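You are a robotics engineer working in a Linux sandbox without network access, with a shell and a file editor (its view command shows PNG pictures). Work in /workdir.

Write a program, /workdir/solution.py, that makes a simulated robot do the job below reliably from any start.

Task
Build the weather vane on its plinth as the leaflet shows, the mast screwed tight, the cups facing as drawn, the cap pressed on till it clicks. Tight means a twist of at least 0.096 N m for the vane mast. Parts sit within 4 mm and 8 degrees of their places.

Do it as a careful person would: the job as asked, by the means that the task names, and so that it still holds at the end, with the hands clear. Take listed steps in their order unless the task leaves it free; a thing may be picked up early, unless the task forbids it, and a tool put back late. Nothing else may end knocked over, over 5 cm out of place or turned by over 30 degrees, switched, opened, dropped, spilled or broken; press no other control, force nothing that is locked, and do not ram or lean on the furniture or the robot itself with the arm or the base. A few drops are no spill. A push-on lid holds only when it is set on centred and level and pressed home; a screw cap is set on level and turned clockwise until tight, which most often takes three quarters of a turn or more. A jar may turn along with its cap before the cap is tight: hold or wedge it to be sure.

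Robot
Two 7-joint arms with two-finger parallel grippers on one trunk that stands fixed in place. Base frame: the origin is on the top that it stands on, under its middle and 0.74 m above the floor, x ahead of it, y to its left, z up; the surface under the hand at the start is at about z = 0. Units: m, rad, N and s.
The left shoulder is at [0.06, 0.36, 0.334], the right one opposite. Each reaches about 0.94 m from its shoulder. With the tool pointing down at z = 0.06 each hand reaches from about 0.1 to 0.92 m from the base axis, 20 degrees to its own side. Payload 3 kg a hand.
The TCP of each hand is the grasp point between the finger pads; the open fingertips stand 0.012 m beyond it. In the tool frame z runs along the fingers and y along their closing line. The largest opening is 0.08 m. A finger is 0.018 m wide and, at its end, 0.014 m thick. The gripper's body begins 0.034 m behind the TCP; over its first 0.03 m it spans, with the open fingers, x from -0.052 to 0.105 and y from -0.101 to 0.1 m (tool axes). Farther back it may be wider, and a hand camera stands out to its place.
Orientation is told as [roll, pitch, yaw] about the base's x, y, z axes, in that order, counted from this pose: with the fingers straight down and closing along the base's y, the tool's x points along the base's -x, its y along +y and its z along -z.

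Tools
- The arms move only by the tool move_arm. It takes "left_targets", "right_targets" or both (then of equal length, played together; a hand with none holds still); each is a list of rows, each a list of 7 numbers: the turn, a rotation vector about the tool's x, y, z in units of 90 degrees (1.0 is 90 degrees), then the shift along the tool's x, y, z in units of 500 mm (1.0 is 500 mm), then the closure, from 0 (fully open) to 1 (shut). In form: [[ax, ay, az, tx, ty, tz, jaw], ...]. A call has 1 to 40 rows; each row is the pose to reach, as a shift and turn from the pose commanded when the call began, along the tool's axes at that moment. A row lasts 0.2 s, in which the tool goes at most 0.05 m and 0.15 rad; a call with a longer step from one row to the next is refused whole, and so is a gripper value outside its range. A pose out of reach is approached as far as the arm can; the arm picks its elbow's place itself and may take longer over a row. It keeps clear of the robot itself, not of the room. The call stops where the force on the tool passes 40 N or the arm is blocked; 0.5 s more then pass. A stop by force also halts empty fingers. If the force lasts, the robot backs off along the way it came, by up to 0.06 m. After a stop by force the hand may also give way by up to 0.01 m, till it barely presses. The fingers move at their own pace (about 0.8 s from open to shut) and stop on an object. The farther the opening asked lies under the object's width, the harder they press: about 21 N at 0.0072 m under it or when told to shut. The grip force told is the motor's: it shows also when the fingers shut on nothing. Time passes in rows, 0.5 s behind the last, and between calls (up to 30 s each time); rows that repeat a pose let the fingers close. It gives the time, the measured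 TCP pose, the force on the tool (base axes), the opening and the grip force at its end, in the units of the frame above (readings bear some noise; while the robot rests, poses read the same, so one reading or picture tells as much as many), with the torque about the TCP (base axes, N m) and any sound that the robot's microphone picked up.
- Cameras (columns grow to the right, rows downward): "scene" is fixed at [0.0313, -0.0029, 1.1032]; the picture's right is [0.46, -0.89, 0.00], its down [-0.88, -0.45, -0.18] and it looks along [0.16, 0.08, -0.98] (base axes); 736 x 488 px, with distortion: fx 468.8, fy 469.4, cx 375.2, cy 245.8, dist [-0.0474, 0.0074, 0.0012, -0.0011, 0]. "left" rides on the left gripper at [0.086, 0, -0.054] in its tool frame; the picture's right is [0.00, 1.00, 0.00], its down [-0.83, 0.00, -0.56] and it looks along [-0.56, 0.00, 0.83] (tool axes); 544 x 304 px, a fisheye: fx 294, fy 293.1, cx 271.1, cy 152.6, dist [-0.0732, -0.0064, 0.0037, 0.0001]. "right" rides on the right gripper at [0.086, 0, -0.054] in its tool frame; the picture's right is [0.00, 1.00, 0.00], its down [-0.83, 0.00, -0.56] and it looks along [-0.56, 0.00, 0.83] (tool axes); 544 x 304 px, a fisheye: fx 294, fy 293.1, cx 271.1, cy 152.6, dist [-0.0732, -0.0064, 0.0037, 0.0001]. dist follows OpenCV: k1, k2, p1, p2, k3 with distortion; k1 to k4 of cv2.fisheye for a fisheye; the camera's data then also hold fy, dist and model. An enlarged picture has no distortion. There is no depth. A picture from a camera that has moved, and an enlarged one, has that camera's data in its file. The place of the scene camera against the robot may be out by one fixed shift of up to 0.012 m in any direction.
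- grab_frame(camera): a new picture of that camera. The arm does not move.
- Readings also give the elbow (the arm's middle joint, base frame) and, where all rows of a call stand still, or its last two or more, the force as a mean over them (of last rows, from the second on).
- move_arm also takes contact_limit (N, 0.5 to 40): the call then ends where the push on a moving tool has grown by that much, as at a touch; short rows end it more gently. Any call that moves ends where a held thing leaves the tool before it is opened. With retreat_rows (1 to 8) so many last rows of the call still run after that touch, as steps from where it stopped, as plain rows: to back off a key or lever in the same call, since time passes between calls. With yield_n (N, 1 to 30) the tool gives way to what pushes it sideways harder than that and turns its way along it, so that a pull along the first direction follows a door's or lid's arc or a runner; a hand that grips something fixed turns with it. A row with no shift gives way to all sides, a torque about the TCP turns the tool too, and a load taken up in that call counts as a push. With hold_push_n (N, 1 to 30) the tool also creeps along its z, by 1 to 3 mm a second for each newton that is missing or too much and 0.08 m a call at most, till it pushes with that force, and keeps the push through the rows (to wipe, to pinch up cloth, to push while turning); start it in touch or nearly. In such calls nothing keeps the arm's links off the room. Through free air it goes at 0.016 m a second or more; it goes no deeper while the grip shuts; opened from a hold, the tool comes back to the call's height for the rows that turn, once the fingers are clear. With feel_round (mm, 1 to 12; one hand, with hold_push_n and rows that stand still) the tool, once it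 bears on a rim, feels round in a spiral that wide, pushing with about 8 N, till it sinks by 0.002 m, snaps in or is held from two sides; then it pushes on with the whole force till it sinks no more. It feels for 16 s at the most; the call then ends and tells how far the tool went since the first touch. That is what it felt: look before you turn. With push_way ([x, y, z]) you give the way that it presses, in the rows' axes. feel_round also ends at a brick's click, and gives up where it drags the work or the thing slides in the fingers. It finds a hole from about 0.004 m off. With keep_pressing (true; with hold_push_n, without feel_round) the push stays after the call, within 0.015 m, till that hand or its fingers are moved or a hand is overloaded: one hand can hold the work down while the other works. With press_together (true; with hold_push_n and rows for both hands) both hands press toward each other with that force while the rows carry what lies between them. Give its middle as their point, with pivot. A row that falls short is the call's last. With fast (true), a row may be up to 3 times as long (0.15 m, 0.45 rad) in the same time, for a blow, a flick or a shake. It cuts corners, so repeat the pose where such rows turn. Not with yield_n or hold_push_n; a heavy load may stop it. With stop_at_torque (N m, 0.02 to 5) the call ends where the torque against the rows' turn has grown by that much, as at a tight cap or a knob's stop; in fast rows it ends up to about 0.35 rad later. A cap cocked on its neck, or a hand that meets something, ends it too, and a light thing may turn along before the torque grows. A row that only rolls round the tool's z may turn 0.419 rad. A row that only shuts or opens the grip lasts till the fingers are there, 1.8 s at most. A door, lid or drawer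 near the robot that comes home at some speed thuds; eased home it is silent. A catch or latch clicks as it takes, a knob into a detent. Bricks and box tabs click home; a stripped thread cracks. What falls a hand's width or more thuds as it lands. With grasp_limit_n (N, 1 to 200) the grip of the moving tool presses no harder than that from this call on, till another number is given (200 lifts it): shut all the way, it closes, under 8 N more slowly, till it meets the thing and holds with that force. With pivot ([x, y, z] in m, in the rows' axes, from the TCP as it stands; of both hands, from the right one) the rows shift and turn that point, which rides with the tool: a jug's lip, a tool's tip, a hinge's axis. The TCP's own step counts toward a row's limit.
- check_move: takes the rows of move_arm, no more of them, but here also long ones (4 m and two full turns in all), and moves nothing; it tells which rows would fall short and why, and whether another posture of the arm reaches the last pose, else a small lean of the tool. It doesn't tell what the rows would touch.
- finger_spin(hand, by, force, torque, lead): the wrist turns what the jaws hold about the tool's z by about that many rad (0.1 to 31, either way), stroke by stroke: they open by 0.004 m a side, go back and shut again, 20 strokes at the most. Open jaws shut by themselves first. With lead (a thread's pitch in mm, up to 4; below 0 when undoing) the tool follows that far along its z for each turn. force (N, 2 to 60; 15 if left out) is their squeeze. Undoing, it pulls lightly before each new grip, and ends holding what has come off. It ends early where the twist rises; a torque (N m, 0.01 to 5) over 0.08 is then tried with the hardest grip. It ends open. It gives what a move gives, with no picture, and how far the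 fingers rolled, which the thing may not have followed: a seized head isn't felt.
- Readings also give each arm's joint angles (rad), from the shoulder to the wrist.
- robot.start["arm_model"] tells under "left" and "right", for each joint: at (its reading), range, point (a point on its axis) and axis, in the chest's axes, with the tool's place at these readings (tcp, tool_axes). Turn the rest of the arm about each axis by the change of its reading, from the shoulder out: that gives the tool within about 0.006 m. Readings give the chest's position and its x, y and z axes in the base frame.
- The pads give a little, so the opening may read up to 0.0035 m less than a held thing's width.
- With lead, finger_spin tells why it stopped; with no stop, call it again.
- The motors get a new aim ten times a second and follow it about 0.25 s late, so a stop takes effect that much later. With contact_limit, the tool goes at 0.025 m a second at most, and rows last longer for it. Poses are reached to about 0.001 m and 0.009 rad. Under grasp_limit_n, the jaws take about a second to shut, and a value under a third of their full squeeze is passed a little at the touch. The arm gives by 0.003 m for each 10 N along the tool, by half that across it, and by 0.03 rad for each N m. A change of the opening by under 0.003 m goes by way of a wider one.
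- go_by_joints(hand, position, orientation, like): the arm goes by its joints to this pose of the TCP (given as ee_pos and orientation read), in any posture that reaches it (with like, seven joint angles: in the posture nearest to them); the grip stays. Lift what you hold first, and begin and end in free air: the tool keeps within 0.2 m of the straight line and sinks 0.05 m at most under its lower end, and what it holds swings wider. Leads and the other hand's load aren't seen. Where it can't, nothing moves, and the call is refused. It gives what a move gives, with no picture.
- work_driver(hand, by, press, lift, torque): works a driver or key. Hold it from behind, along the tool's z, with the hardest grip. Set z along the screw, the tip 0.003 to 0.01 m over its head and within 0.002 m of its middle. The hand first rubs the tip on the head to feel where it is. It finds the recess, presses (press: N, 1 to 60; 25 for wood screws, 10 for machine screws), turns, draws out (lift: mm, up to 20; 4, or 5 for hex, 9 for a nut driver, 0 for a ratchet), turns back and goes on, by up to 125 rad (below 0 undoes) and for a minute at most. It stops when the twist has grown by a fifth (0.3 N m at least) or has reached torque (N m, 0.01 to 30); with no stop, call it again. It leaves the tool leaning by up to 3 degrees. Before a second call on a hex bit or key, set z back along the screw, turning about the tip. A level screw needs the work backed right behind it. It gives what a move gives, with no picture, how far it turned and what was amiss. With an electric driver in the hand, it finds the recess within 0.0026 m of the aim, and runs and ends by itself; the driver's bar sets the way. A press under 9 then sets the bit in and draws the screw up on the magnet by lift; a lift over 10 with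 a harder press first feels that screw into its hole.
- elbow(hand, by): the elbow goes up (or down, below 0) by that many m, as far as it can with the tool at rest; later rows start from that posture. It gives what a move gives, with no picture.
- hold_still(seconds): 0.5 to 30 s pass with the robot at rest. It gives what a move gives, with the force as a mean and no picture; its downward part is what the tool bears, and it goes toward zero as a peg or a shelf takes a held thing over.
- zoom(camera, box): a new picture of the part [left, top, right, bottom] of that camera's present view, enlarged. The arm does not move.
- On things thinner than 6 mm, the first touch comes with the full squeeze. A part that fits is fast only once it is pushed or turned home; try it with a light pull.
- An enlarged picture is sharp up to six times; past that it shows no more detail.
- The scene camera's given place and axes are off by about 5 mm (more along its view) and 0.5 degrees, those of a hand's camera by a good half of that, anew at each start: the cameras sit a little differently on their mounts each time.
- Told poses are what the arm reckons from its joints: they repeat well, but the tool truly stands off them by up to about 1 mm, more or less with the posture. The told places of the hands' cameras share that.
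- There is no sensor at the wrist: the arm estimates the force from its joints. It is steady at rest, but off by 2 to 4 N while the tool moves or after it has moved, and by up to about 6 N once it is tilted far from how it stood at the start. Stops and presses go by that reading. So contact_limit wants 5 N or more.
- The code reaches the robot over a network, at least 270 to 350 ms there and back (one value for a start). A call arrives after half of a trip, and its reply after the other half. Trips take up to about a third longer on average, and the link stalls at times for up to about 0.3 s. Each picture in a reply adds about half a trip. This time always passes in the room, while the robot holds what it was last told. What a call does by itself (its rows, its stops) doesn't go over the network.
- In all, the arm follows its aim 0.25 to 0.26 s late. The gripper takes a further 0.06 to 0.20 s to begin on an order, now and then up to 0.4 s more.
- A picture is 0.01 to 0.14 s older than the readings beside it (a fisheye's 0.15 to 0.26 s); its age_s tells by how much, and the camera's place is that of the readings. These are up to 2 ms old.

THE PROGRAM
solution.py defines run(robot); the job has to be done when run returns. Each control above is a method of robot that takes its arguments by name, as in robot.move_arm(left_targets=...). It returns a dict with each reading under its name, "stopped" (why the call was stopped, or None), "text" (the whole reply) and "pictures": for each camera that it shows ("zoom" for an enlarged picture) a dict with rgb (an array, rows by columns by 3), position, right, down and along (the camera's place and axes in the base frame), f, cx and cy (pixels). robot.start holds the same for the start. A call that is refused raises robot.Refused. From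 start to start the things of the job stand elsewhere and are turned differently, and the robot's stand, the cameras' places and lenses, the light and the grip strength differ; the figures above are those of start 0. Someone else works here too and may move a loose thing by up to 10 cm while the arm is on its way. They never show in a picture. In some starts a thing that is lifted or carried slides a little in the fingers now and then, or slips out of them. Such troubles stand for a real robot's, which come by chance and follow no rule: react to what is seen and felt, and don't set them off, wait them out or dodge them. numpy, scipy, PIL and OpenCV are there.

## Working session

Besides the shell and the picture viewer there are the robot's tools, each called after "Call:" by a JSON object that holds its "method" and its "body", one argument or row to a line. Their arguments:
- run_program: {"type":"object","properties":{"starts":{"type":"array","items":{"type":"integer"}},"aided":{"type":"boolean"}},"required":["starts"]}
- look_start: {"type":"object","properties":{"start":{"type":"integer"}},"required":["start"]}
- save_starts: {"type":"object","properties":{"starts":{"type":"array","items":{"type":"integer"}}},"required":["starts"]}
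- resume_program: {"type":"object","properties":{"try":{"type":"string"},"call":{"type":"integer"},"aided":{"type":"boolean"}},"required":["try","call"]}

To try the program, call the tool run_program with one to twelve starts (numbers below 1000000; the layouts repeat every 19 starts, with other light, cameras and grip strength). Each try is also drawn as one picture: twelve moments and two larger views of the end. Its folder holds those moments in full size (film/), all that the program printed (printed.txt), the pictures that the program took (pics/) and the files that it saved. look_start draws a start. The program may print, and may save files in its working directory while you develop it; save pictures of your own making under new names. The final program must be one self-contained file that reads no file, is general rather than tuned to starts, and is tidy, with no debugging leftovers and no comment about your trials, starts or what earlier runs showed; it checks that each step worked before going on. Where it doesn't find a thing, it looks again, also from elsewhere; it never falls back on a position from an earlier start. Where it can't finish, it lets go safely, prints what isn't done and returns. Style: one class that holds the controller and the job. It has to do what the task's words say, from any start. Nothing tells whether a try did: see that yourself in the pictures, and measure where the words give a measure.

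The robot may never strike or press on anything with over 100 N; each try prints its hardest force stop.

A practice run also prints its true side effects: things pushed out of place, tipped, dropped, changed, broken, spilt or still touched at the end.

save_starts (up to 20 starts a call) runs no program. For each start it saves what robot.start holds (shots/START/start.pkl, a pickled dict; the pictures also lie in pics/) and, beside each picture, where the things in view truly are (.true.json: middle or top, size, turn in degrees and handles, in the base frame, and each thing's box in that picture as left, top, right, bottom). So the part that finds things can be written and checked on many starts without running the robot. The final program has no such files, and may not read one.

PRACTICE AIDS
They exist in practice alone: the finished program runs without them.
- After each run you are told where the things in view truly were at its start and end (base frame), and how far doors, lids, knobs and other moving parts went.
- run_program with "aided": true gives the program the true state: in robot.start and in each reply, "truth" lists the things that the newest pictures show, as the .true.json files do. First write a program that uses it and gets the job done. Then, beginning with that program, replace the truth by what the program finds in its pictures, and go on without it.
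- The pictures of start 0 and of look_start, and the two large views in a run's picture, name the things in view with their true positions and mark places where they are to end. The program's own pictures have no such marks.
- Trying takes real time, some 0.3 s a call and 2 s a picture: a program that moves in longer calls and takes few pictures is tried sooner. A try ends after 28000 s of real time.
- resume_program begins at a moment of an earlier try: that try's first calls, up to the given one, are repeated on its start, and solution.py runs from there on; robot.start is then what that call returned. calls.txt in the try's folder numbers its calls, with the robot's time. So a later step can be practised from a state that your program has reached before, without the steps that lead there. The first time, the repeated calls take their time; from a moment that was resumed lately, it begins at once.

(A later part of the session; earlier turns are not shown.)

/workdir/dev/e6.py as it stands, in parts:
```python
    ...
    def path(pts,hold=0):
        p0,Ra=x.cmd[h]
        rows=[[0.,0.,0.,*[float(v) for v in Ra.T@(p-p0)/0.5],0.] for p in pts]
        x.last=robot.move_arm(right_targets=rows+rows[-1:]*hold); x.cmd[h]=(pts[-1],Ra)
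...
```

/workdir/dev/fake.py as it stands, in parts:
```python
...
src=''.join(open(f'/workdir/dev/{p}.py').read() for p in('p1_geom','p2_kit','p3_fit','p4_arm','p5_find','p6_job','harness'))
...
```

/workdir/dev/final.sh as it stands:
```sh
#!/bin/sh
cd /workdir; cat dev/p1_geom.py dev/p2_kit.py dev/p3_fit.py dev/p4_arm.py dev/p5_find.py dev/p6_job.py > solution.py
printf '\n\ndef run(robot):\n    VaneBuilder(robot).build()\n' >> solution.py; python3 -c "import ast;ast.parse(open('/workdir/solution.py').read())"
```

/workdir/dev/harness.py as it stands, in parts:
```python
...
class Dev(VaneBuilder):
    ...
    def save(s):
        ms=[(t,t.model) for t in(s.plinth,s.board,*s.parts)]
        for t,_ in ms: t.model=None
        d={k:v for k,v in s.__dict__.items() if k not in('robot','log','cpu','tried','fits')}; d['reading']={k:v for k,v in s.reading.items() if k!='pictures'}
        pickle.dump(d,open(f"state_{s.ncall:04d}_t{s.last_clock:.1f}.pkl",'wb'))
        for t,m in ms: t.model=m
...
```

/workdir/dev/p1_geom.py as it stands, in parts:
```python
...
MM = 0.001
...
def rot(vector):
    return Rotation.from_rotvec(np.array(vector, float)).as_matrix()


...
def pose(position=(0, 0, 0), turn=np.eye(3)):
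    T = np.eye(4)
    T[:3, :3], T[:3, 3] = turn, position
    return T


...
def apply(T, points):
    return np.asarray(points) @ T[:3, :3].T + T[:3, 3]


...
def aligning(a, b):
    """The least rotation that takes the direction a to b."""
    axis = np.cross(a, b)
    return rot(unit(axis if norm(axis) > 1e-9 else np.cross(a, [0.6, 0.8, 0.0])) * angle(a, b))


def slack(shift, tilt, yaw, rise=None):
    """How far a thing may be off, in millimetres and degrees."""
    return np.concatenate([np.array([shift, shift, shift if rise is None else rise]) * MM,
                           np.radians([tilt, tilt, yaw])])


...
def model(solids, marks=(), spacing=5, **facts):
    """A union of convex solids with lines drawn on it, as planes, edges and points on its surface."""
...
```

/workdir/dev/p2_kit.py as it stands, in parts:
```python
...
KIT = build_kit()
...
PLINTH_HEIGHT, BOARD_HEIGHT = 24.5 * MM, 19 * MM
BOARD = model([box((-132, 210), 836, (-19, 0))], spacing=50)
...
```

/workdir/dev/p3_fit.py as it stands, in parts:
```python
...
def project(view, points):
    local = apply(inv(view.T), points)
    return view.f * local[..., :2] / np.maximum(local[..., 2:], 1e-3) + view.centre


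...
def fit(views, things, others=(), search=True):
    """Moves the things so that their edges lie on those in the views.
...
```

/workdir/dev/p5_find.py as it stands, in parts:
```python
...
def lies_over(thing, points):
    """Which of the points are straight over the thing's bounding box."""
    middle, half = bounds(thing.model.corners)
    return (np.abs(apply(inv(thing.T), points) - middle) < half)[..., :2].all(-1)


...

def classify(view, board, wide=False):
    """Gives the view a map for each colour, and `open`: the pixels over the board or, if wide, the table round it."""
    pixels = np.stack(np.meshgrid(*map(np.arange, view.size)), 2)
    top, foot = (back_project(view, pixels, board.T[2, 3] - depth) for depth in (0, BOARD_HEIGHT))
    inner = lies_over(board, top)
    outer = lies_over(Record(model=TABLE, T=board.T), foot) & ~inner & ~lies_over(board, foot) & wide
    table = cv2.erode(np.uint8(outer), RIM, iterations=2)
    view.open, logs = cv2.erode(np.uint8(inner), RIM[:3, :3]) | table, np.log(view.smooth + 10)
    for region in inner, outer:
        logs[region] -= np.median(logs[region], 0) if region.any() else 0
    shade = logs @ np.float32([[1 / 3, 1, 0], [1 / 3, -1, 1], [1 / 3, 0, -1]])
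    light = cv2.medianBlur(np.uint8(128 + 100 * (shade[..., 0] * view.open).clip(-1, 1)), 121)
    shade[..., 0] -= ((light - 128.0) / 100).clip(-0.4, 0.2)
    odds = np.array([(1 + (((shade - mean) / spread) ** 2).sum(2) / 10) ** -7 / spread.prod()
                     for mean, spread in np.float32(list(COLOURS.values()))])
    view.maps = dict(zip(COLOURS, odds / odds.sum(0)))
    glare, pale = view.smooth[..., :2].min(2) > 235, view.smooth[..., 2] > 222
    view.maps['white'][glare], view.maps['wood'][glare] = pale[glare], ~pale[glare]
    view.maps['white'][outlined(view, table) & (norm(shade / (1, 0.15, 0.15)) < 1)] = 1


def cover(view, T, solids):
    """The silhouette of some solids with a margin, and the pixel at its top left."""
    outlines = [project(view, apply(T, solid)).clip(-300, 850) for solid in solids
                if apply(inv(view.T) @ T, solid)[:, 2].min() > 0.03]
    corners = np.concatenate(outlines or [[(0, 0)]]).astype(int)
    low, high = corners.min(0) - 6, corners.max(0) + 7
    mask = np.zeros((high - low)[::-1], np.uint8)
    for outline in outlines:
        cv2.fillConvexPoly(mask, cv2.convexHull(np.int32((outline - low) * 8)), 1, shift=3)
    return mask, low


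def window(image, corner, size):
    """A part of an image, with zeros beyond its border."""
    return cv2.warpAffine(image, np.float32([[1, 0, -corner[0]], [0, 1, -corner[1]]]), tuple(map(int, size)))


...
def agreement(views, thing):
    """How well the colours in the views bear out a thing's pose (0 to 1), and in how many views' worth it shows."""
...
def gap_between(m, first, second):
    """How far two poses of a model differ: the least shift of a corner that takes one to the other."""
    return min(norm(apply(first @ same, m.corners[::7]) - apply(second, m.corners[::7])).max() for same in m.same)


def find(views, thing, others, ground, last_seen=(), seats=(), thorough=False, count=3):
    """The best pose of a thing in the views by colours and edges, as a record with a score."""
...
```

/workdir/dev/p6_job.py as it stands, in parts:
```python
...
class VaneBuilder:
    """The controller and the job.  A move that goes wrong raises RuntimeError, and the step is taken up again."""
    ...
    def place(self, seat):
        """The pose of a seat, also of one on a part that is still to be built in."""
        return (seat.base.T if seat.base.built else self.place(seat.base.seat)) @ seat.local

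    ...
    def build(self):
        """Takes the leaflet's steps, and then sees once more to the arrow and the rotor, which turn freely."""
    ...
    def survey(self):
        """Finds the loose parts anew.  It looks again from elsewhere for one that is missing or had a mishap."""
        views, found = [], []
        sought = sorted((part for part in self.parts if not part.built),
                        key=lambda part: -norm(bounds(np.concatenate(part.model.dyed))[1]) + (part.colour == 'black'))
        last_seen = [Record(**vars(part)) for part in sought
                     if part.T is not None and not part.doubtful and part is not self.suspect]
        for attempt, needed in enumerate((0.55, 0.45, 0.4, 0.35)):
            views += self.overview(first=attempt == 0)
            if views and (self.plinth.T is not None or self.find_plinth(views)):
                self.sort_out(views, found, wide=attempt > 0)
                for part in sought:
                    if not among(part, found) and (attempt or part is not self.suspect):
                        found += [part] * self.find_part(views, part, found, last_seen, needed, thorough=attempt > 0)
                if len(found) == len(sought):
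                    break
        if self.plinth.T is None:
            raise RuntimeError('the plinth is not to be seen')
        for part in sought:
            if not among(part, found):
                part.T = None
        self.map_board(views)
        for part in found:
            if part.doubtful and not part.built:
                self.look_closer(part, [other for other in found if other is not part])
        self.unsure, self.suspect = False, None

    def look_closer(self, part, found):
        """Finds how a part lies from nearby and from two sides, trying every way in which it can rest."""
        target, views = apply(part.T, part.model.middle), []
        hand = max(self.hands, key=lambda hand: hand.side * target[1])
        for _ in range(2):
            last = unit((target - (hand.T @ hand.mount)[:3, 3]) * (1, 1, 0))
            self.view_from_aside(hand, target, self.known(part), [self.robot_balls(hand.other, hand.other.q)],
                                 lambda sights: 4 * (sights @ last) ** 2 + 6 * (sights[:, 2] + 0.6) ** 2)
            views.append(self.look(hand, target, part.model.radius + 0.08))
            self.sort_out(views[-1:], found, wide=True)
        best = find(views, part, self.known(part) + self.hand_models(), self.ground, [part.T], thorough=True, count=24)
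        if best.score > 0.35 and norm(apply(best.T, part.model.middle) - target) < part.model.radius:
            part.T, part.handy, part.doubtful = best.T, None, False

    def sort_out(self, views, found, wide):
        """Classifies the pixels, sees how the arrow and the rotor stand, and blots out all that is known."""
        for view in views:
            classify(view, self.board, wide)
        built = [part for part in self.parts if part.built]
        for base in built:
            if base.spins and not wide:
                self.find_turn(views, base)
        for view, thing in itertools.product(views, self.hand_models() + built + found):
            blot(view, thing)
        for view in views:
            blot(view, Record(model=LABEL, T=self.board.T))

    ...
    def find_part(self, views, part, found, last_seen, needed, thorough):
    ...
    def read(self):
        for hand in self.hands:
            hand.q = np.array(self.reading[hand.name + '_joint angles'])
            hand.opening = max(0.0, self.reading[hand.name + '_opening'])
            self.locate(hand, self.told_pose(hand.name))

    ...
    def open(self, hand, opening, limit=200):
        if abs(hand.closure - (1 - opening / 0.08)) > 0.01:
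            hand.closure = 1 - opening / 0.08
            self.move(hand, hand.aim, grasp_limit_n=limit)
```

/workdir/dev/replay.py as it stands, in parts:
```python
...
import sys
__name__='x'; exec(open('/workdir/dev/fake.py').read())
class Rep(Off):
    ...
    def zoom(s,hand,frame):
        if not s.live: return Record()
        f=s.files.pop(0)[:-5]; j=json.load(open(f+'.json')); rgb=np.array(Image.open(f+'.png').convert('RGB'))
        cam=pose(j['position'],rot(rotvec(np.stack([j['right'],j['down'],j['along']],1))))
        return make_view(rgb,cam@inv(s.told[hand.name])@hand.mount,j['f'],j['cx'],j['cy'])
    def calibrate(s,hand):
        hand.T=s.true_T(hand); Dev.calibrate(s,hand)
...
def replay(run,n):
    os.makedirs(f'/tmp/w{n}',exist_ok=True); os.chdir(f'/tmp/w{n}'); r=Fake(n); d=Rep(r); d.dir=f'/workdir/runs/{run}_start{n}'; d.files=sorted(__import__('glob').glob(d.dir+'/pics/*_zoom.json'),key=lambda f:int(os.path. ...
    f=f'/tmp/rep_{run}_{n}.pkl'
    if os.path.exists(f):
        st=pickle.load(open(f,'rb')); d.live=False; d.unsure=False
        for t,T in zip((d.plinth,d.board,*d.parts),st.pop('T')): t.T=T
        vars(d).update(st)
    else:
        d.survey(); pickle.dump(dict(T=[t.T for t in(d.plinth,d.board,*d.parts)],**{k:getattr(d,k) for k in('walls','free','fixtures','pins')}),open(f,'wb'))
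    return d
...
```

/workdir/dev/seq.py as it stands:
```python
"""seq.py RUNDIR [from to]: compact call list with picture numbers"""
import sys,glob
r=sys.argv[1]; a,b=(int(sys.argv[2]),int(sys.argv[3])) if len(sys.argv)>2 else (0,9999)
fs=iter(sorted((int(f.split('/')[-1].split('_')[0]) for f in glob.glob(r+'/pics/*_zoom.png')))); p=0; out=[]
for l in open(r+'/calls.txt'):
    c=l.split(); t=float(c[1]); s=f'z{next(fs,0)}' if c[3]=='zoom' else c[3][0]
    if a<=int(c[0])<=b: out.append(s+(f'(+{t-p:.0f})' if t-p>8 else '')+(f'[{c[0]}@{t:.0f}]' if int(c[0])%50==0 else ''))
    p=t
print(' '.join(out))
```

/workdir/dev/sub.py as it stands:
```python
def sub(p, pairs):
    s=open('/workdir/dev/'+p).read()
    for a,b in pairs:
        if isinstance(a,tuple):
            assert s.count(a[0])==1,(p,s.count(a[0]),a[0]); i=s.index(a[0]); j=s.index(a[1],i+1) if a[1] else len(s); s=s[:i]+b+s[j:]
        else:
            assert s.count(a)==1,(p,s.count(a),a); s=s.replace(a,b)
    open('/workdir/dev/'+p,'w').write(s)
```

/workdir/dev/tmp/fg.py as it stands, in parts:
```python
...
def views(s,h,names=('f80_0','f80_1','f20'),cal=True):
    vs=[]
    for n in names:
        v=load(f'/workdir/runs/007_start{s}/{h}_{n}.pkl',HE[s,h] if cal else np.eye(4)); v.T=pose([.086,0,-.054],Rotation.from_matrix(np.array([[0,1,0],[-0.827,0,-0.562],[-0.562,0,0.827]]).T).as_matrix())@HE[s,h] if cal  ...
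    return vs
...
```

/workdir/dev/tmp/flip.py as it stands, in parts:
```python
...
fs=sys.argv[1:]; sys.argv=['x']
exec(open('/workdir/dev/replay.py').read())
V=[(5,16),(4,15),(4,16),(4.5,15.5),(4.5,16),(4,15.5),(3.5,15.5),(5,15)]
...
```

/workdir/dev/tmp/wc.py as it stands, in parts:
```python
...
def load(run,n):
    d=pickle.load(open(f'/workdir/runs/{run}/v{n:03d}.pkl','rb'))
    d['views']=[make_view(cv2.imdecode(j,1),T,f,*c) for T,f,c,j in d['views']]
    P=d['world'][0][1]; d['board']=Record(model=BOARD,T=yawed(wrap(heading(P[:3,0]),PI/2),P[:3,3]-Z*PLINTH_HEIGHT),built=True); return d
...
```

```bash
cd /workdir && ls shots | sort -n | tr '\n' ' '; ls shots/120 2>/dev/null; sed -n 1,25p dev/tmp/wt2.py | cut -c1-220; sed -n 30,70p dev/fake.py | cut -c1-220; sed -n 1,60p dev/harness.py | cut -c1-200
```

```text
0 1 2 3 4 5 6 7 8 9 10 11 12 13 14 15 16 17 18 100 104 107 108 109 110 112 113 118 import sys,re,subprocess,copy
sys.argv=['x']+sys.argv[1:]
exec(open('/workdir/dev/tmp/wt.py').read())
def seqs(run,n):
    t=subprocess.run(['python3','/workdir/dev/seq.py',f'/workdir/runs/{run}_start{n}'],capture_output=True,text=True).stdout
    t=re.sub(r'\[.*?\]|\(.*?\)','',t)
    for m in re.finditer(r'z\d+ m m m z(\d+) ((?:[gm] )+)((?:z\d+ z\d+ m )+)',t):
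        yield int(m[1]),[tuple(map(int,p)) for p in re.findall(r'z(\d+) z(\d+)',m[3])]
def grasp_of(d,hand,kins,names):
    d.queue=[kins]; v=d.zoom(hand,None); res=[]
    for name in names:
        m=KIT[name]
        for g in m.grips:
            if g.cost>=RESCUE or g.T[1,1]+g.T[0,1]*.1+g.T[2,1]*.01<-2: continue
            hand.opening=g.width; th=Record(model=m,T=hand.T@inv(g.T))
            pts,px,nr=edge_points(v,th,d.hand_models()[:0],count=120)
            if len(pts)<20: continue
            res.append((edge_strength(v,px,nr,5).max(1).mean(),name,g,th))
    res.sort(key=lambda r:-r[0]); out=[]
    for s,name,g,th in res[:25]:
        hand.opening=g.width; th.slack=slack(1.5,3,3); fit([Record(**vars(v))],[th],d.hand_models())
        out.append((th.match*min(1,len(edge_points(v,th,d.hand_models())[0])/150),name,g,th))
    return max(out,key=lambda r:r[0])
def measure2(self, views, thing, leeways, anchors):
    trials, best = self.trials(thing, leeways), None
    def save(s): pass
    def zoom(s,*a): return Record()
    def calibrate(s,hand): hand.calibrated=True
    def inspect(s,*a): return True
    def watch(s,*a): return True
    def feel(s,*a): return 0
    def survey(s):
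        s.overview(True)
        if s.plinth.T is None:
            th=[from_truth(t) for t in s.robot.start['truth'] if t['name'] in NAMES]; cups=[t for t in th if t.name=='cup']; cups[RED].colour='red'
            yc=[t for t in th if t.name=='mast'][0].T[1,3]+0.14
            s.plinth.T=pose([0.305,yc-0.005,0.0435]); s.board.T=pose([0.305,yc-0.005,0.019]); s.walls=s.board.T[:2,3]+ROOM
            for p in s.parts:
                t=next(t for t in th if (t.name,t.colour)==(p.name,p.colour)); th=[x for x in th if x is not t]; p.T=t.T
                if t.tilt>30:
                    R=rot(Z*heading(t.T[:3,0]))@aligning(p.model.rests[3 if t.tilt<80 else 2 if t.tilt<100 else 5],-Z)@yawed(PI*0)[:3,:3]; c=apply(t.T,p.model.middle)-R@p.model.middle; c[2]=s.ground(c)-(p.model.corners@R
        grid=apply(s.board.T,[(x,y,0) for x in np.arange(-0.09,0.171,0.01) for y in np.arange(-0.37,0.371,0.01)])
        pts=np.concatenate([apply(t.T,t.model.points) for t in s.known()])
        s.free=grid[cdist(grid[:,:2],pts[:,:2]).min(1)>0.025]
        if s.pins is None: s.pins=as_balls(np.array([p.T[:3,3] for p in s.parts if not p.model.peg])+Z*0.009,3*MM)
        yc=s.board.T[1,3]+0.005; hs=[box(30,30,(9,9))+(245,yc/MM+y,19) for y in(-150,-225,-300,-375)]+[box(44,18,(9,9))+(245,yc/MM+y,19) for y in(165,215,265,315)]+[box(16,36,(9,9))+(360,yc/MM+y,19) for y in(185,305)]
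        hs=np.concatenate(hs)*MM; s.free=s.free[cdist(s.free[:,:2],hs[:,:2]).min(1)>0.018]
        s.fixtures=np.concatenate([s.stand,s.pins,as_balls(hs),as_balls(apply(s.board.T,LEAFLET),0.008),as_balls(apply(s.board.T,BOARD_RIM-Z*4*MM))]); s.unsure=False
    def go_to(s,o):
        s.robot.width=o.grip.width; super().go_to(o)
        if o.seat: print(f"->{getattr(o.seat.base,'name','board'):6s} tilt {np.degrees(angle(o.T[:3,2],-Z)):.0f} c{o.cost:.1f} drop{o.drop*1e3:.0f} t{s.reading['clock']:.0f} j{s.robot.n} cpu{time.process_time()-s.c0:.0f}
        else: print(f"  {o.part.name:6s}{o.part.colour:7s}{o.hand.name[0]} w{o.grip.width*1e3:.0f} tilt {np.degrees(angle(o.T[:3,2],-Z)):.0f} c{o.cost:.1f}",end=' ')
RED=0
if __name__=='__main__':
  os.chdir('/tmp')
  for n in map(int,sys.argv[1:]):
    print('start',n); d=Off(Fake(n)); d.c0=time.process_time()
    try: d.build()
    except StopIteration: print('no truth')
    print('END',n,'t%.0f'%d.reading['clock'],'cpu%.0f'%(time.process_time()-d.c0),'j',d.robot.n)


# ======================================================================= development harness (not part of the final)
import pickle, time, os, sys
from PIL import Image
NAMES={'north tile':('tile','red'),'east tile':('tile','yellow'),'south tile':('tile','blue'),'west tile':('tile','green'),'bearing bead':('bead','white'),
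 'arrow shaft':('shaft','wood'),'arrow head':('head','red'),'tail fin':('fin','blue'),'spacer tube':('spacer','black'),'rotor cross':('cross','wood'),
 'wind cup':('cup','white'),'vane mast':('mast','wood'),'spindle cap':('cap','black')}
def from_truth(t):
    name,colour=NAMES[t['name']]; m=KIT[name]; R=rot(Z*np.radians(t['yaw']-(90 if name=='cup' else 0)))
    return Record(name=name,colour=colour,model=m,T=pose(np.array(t['centre'])-R@m.middle,R),seat=None,tilt=t['tilt'])
def overlay(view,things,others=()):
    im=view.rgb.copy()
    for k,t in enumerate(things):
        _,px,_=edge_points(view,t,[o for o in (*things,*others) if o is not t],200)
        for u,v in px: cv2.circle(im,(int(round(u*8)),int(round(v*8))),6,[(0,255,255),(255,0,255)][k%2],-1,cv2.LINE_AA,3)
    return im[::-1,::-1]
def tilt_of(T): return np.degrees(angle(T[:3,2],Z))
def show_T(t): return f"{(apply(t.T,t.model.middle)/MM).round(1)} y{np.degrees(heading(t.T[:3,0])):.1f} t{tilt_of(t.T):.1f}"
class Dev(VaneBuilder):
    n=0; ncall=0; truth=()
    def __init__(s,robot):
        s.log=open('log.txt','w'); s.cpu=time.process_time()
        if 'arm_model' in robot.start and robot.start['clock']<0.1: super().__init__(robot)
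        else: s.resume(robot)
    def resume(s,robot):
        import glob
        for f in sorted(glob.glob('/workdir/runs/*/state_*.pkl'))[::-1]:
            if abs(float(f.split('_t')[-1][:-4])-robot.start['clock'])<0.35:
                d=pickle.load(open(f,'rb'))
                if all(norm(np.subtract(d['reading'][k],robot.start[k]))<0.002 for k in('left_ee_pos','right_ee_pos')): break
        else: raise SystemExit('no state')
        s.__dict__.update(d); s.robot=robot; s.reading=robot.start; s.board.model=BOARD
        fresh=[p for st in leaflet(make_thing('plinth','brown')) for p in st]
        for t,n in zip(s.parts,fresh):
            t.seat.local,t.seat.entry,t.seat.proud=n.seat.local,n.seat.entry,n.seat.proud
            for k,v in vars(n).items(): vars(t).setdefault(k,v)
        for t in(s.plinth,*s.parts): t.model=KIT[t.name]
        for h in s.hands: vars(h).setdefault('refused',[]); vars(h).setdefault('square',bool(h.load) and h.load.name!='cup')
        for k,v in dict(mishaps=0,screwed=0.0,suspect=None,pins=np.zeros((0,4))).items(): vars(s).setdefault(k,v)
        s.read(); s.note('resumed',f)
        while len(s.steps)>1 and s.steps[0][0].name!=s.step_name: del s.steps[0]
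    def save(s):
        ms=[(t,t.model) for t in(s.plinth,s.board,*s.parts)]
        for t,_ in ms: t.model=None
        d={k:v for k,v in s.__dict__.items() if k not in('robot','log','cpu','tried','fits')}; d['reading']={k:v for k,v in s.reading.items() if k!='pictures'}
        pickle.dump(d,open(f"state_{s.ncall:04d}_t{s.last_clock:.1f}.pkl",'wb'))
        for t,m in ms: t.model=m
    last_clock=0
    def advance(s,step):
        s.step_name=step[0].name; s.note('== advance',step[0].name,'call',s.ncall,'load',[h.load and h.load.name for h in s.hands],'unsure' if s.unsure else '')
        if not any(h.work for h in s.hands) and s.ncall: s.save()
        try: return super().advance(step)
        except (RuntimeError,s.robot.Refused) as e: s.note('!! TROUBLE',e); raise
        except Exception as e:
            import traceback; s.note('!! CRASH',traceback.format_exc()); raise
    def note(s,*a,views=None,things=None,others=()):
        tag=''
        if views:
            s.n+=1; tag=f'#{s.n:03d}'
```

Call:
{"method": "save_starts", "body": {
  "starts": [120]
}}

```text
shots/120: start.pkl, pics/000_scene.true.json, pics/000_right.true.json, pics/000_left.true.json
```

```bash
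cd /workdir && cat > dev/tmp/lost.py <<'EOF'
import sys,glob
sys.argv=['x']
exec(open('/workdir/dev/replay.py').read())
d=replay('034',120)
print('board',d.board.T[:3,3].round(4), [ (p.colour, (p.T[:3,3]*1e3).round() if p.T is not None else None) for p in d.parts if p.name=='cup'])
def view(k,hand):
    d.live=True; d.files=[f'{d.dir}/pics/{k:03d}_zoom.json']; return d.zoom(hand,None)
L,R=d.hands
if not R.calibrated:
    d.live=True; d.files=[f'{d.dir}/pics/{k:03d}_zoom.json' for k in (9,10)]; d.calibrate(R); print('cal',R.calibrated)
cup=[p for p in d.parts if p.name=='cup'][0]
m=cup.model
Rm=rot(Z*np.radians(-98))@aligning(-X,-Z)
best=None
vs=[view(k,R) for k in (624,625,632,633,640,642,649,650)]
pickle.dump((vs,d.board.T),open('/tmp/lost_views.pkl','wb'))
for yaw in range(0,360,30):
    Rm=rot(Z*np.radians(yaw))@aligning(-X,-Z)
    T=pose(np.array([0.465,-0.375,0.035])-Rm@m.middle,Rm)
    t=Record(model=m,T=T,slack=slack(6,6,12,3)); fit([Record(**vars(v)) for v in vs],[t],[])
    if not best or t.match>best.match: best=t
print('match',best.match,apply(best.T,m.middle).round(4),best.T[:3,:3].round(2))
pickle.dump(best.T,open('/tmp/lost_T.pkl','wb'))
ims=[]
for v in vs:
    classify(v,d.board,True)
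    print(agreement([v],Record(model=m,colour='white',T=best.T)), agreement([v],Record(model=m,colour='wood',T=best.T))[0],agreement([v],Record(model=m,colour='board',T=best.T))[0])
    u,w=project(v,apply(best.T,m.middle)).astype(int)
    row=[v.rgb]+[np.repeat(np.uint8(255*v.maps[c]*(0.5+0.5*v.open))[...,None],3,2) for c in('white','wood','board')]
    ims.append(np.vstack([cv2.resize(window(i,np.array([u-60,w-60]),(120,120)),(180,180)) for i in row]))
Image.fromarray(np.hstack(ims)).save('/tmp/m1.png')
cup.colour='white'
c=time.process_time(); b=find(vs[:4],cup,[],d.ground,[],[],True); print('find',b.score,time.process_time()-c)
c=time.process_time(); b=find(vs[:4],cup,[],d.ground,[best.T],[],True); print('find last',b.score,time.process_time()-c)
EOF
time python3 dev/tmp/lost.py 2>&1 | tail -25 | cut -c1-200
```

```text
board [ 0.3049 -0.0049  0.0197] [('white', array([ 204., -197.,   30.])), ('white', array([ 408., -122.,   30.])), ('white', array([ 242., -483.,   42.])), ('red', array([ 248., -328.,   29.]))]
match 0.9419412612915039 [ 0.4648 -0.3743  0.0368] [[ 0.03  0.98  0.2 ]
 [ 0.07 -0.2   0.98]
 [ 1.   -0.01 -0.08]]
(np.float64(0.49370047106810033), np.float64(1.1412758017485995)) 0.2619650772511368 0.03245786740482686
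(np.float64(0.5166786712855259), np.float64(1.1105686626798366)) 0.24938962167669956 0.03848064443837685
(np.float64(0.5574084550160414), np.float64(1.1825803837924338)) 0.21431488339701577 0.021979937532460903
(np.float64(0.5588415522901047), np.float64(1.1269466549637017)) 0.22364720322503762 0.03230686633293357
(np.float64(0.4731470848984219), np.float64(1.1308842782331512)) 0.2912559221752352 0.030211095431199098
(np.float64(0.43729417962942385), np.float64(1.1343640161977164)) 0.34906932562689064 0.024613909102906267
(np.float64(0.5748475301310408), np.float64(1.1443762768274066)) 0.169683859977994 0.054024718183513745
(np.float64(0.5740403993484039), np.float64(1.1167964483732031)) 0.19289710620908782 0.04726246902658243
find 0.2951077868413052 7.886568328999999
find last 0.5522294354346466 7.937152507999997
real	1m30.934s
user	1m41.996s
sys	0m0.611s
```

View /tmp/m1.png

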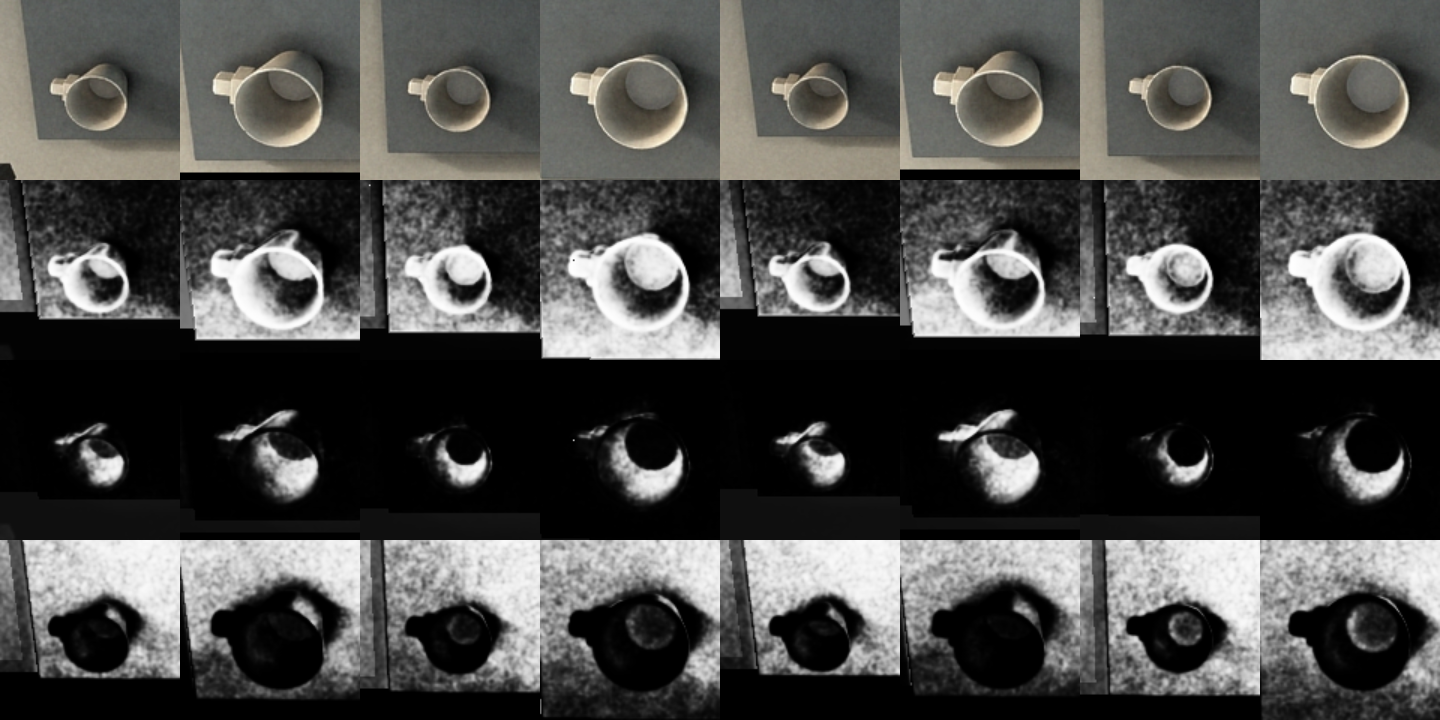

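```bash
cd /workdir && cat > dev/tmp/lost2.py <<'EOF'
import sys,glob
sys.argv=['x']; __name__='x'
exec(open('/workdir/dev/fake.py').read())
vs,BT=pickle.load(open('/tmp/lost_views.pkl','rb')); T=pickle.load(open('/tmp/lost_T.pkl','rb'))
board=Record(model=BOARD,T=BT); m=KIT['cup']; cup=Record(model=m,colour='white',name='cup')
ground=lambda p: BT[2,3]-BOARD_HEIGHT*~lies_over(board,p)
import inspect as I
base=src[src.index('def classify'):src.index('def cover')]
old=base[base.index("    light = cv2"):base.index("    odds =")]
V={'old':old,
'cast':'''    light = cv2.medianBlur(np.uint8(128.5 + (shade * view.open[..., None] * (100, 400, 400)).clip(-100, 100)), 121)
    shade -= ((light - 128.0) / (100, 400, 400)).clip((-0.4, -0.08, -0.1), (0.2, 0.08, 0.1))
'''}
ims=[]
for k,v_ in V.items():
    exec(base.replace(old,v_)); row=[]
    for v in vs:
        classify(v,board,True); u,w=project(v,apply(T,m.middle)).astype(int)
        row.append(cv2.resize(window(np.uint8(255*v.maps['white']*(0.5+0.5*v.open)),np.array([u-90,w-90]),(180,180)),(180,180)))
    ims.append(np.hstack(row))
    for n in (2,4,8):
        c=time.process_time(); b=find(vs[:n],cup,[],ground,[],[],True); print(k,n,'find %.2f'%b.score,'gap %.0f'%(gap_between(m,b.T,T)/MM) if b.score else '', 'agree %.2f'%agreement(vs[:n],Record(model=m,colour='white',T=T))[0],'%.0f'%(time.process_time()-c),flush=True)
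Image.fromarray(np.vstack(ims)).save('/tmp/m1.png')
EOF
time python3 dev/tmp/lost2.py 2>&1 | tail -25 | cut -c1-200
```

```text
old 2 find 0.33 gap 65 agree 0.53 4
old 4 find 0.30 gap 70 agree 0.57 8
old 8 find 0.28 gap 64 agree 0.56 13
cast 2 find 0.49 gap 3 agree 0.61 4
cast 4 find 0.50 gap 3 agree 0.62 9
cast 8 find 0.51 gap 2 agree 0.62 13
real	0m47.682s
user	0m53.813s
sys	0m0.209s
```

View /tmp/m1.png

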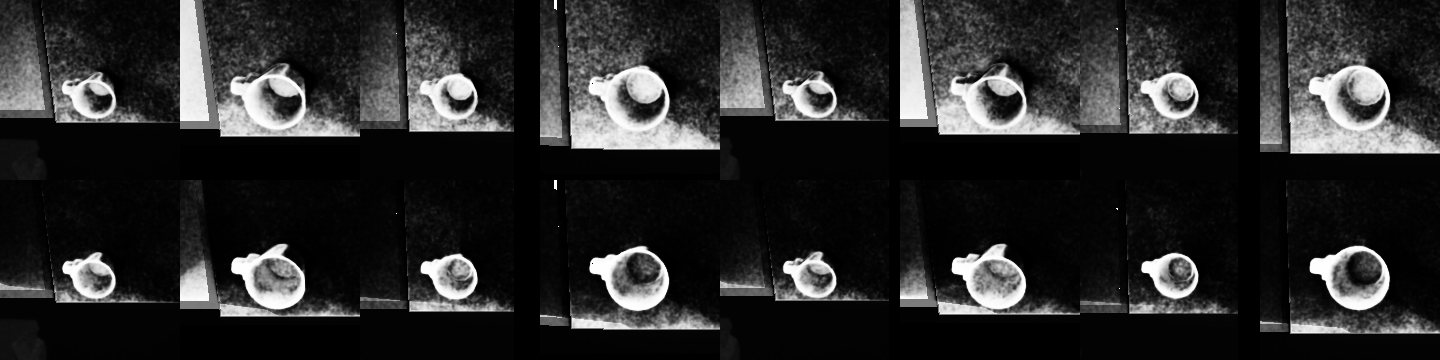

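```bash
cd /workdir && cp dev/p5_find.py dev/bak/p5_find_034.py && cp dev/p6_job.py dev/bak/p6_job_034.py && python3 - <<'EOF'
exec(open('/workdir/dev/sub.py').read())
sub('p5_find.py', [
('''def classify(view, board, wide=False):
    """Gives the view a map for each colour, and `open`: the pixels over the board or, if wide, the table round it."""
''', '''def classify(view, board, effort=0):
    """Gives the view a map for each colour, and `open`: the pixels over the board.

    With some effort the table round the board is open too; with more, a tint in the light is evened out.
    """
'''),
("& ~lies_over(board, foot) & wide\n", "& ~lies_over(board, foot) & (effort > 0)\n"),
('''    light = cv2.medianBlur(np.uint8(128 + 100 * (shade[..., 0] * view.open).clip(-1, 1)), 121)
    shade[..., 0] -= ((light - 128.0) / 100).clip(-0.4, 0.2)
''', '''    tint, gain = 0.09 * (effort > 1), (100, 400, 400)
    light = cv2.medianBlur(np.uint8(128 + (shade * view.open[..., None] * gain).clip(-100, 100)), 121)
    shade -= ((light - 128.0) / gain).clip((-0.4, -tint, -tint), (0.2, tint, tint))
'''),
])
sub('p6_job.py', [
('''        last_seen = [Record(**vars(part)) for part in sought
                     if part.T is not None and not part.doubtful and part is not self.suspect]
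''', '''        last_seen = [Record(**vars(part), sure=not part.doubtful and part is not self.suspect)
                     for part in sought if part.T is not None]
'''),
('''                self.sort_out(views, found, wide=attempt > 0)
''', '''                self.sort_out(views, found, attempt)
                hints = [part for part in last_seen if part.sure or attempt > 1]
'''),
("self.find_part(views, part, found, last_seen, needed, thorough=attempt > 0)", "self.find_part(views, part, found, hints, needed, thorough=attempt > 0)"),
("            self.sort_out(views[-1:], found, wide=True)\n", "            self.sort_out(views[-1:], found, effort=1)\n"),
("    def sort_out(self, views, found, wide):", "    def sort_out(self, views, found, effort):"),
("            classify(view, self.board, wide)\n", "            classify(view, self.board, effort)\n"),
("            if base.spins and not wide:", "            if base.spins and not effort:"),
])
EOF
grep -n "wide" dev/p*.py dev/harness.py | cut -c1-160
cat > dev/tmp/lost3.py <<'EOF'
import sys,glob
sys.argv=['x']
exec(open('/workdir/dev/replay.py').read())
d=replay('034',120); L,R=d.hands
d.live=True
for h,ks in ((L,(3,4)),(R,(9,10))):
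    d.files=[f'{d.dir}/pics/{k:03d}_zoom.json' for k in ks]; d.calibrate(h)
cups=[p for p in d.parts if p.name=='cup']; cap=d.parts[-1]
for p in d.parts:
    if p is not cap and p is not cups[2]: p.built=True; p.T=d.place(p.seat)
cups[2].T=pickle.load(open('/tmp/lost_T.pkl','rb')); cap.T=pose((0.285,-0.265,0.019)); d.suspect=cups[2]
d.files=[f for f in sorted(glob.glob(d.dir+'/pics/*_zoom.json')) if int(os.path.basename(f)[:3])>=621]
def look_closer(part,found): part.doubtful=False
d.look_closer=look_closer
c=time.process_time(); n=len(d.files); VaneBuilder.survey(d); d.live=False
print('views',n-len(d.files),'cpu',time.process_time()-c,[(p.name,None if p.T is None else apply(p.T,p.model.middle).round(3)) for p in (cups[2],cap)],flush=True)
d.steps=[s for s in d.steps if not all(p.built for p in s)]
d.build()
EOF
time python3 dev/tmp/lost3.py 2>&1 | tail -25 | cut -c1-200
```

```text
dev/p3_fit.py:153:        wide = cv2.GaussianBlur(cv2.dilate(strength, np.ones((1, span))), (0, 0), blur, sigmaY=0.01).ravel()
dev/p3_fit.py:157:        scores = wide[base + offsets].mean(0) - 0.002 * (trials ** 2).sum(1)
dev/p6_job.py:949:        """The best fit of a thing's model near its expected pose; the search is widened while the fit is poor."""
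views 18 cpu 48.314051457999994 [('cup', array([ 0.464, -0.374,  0.037])), ('cap', array([ 0.285, -0.265,  0.029]))]
  cup   white  r w42 tilt 46 c4.3 ->board  tilt 33 c0.5 drop0 t28 j8 cpu54
  cup   white  l w33 tilt 31 c2.0 ->cross  tilt 40 c0.8 drop0 t61 j13 cpu55
  cap   black  l w18 tilt 0 c0.8 ->mast   tilt 0 c0.5 drop0 t95 j19 cpu58
  cap   black  l w0 tilt 0 c0.1 The weather vane is built.
real	0m55.085s
user	0m59.777s
sys	0m0.596s
```

```bash
cd /workdir && sh dev/final.sh && cp solution.py dev/bak/solution_035.py && awk 'length>120' solution.py | wc -l && diff dev/bak/solution_034.py solution.py
```

```text
0
619,620c619,623
< def classify(view, board, wide=False):
<     """Gives the view a map for each colour, and `open`: the pixels over the board or, if wide, the table round it."""
---
> def classify(view, board, effort=0):
>     """Gives the view a map for each colour, and `open`: the pixels over the board.
> 
>     With some effort the table round the board is open too; with more, a tint in the light is evened out.
>     """
624c627
<     outer = lies_over(Record(model=TABLE, T=board.T), foot) & ~inner & ~lies_over(board, foot) & wide
---
>     outer = lies_over(Record(model=TABLE, T=board.T), foot) & ~inner & ~lies_over(board, foot) & (effort > 0)
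630,631c633,635
<     light = cv2.medianBlur(np.uint8(128 + 100 * (shade[..., 0] * view.open).clip(-1, 1)), 121)
<     shade[..., 0] -= ((light - 128.0) / 100).clip(-0.4, 0.2)
---
>     tint, gain = 0.09 * (effort > 1), (100, 400, 400)
>     light = cv2.medianBlur(np.uint8(128 + (shade * view.open[..., None] * gain).clip(-100, 100)), 121)
>     shade -= ((light - 128.0) / gain).clip((-0.4, -tint, -tint), (0.2, tint, tint))
1566,1567c1570,1571
<         last_seen = [Record(**vars(part)) for part in sought
<                      if part.T is not None and not part.doubtful and part is not self.suspect]
---
>         last_seen = [Record(**vars(part), sure=not part.doubtful and part is not self.suspect)
>                      for part in sought if part.T is not None]
1571c1575,1576
<                 self.sort_out(views, found, wide=attempt > 0)
---
>                 self.sort_out(views, found, attempt)
>                 hints = [part for part in last_seen if part.sure or attempt > 1]
1574c1579
<                         found += [part] * self.find_part(views, part, found, last_seen, needed, thorough=attempt > 0)
---
>                         found += [part] * self.find_part(views, part, found, hints, needed, thorough=attempt > 0)
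1597c1602
<             self.sort_out(views[-1:], found, wide=True)
---
>             self.sort_out(views[-1:], found, effort=1)
1602c1607
<     def sort_out(self, views, found, wide):
---
>     def sort_out(self, views, found, effort):
1605c1610
<             classify(view, self.board, wide)
---
>             classify(view, self.board, effort)
1608c1613
<             if base.spins and not wide:
---
>             if base.spins and not effort:
```

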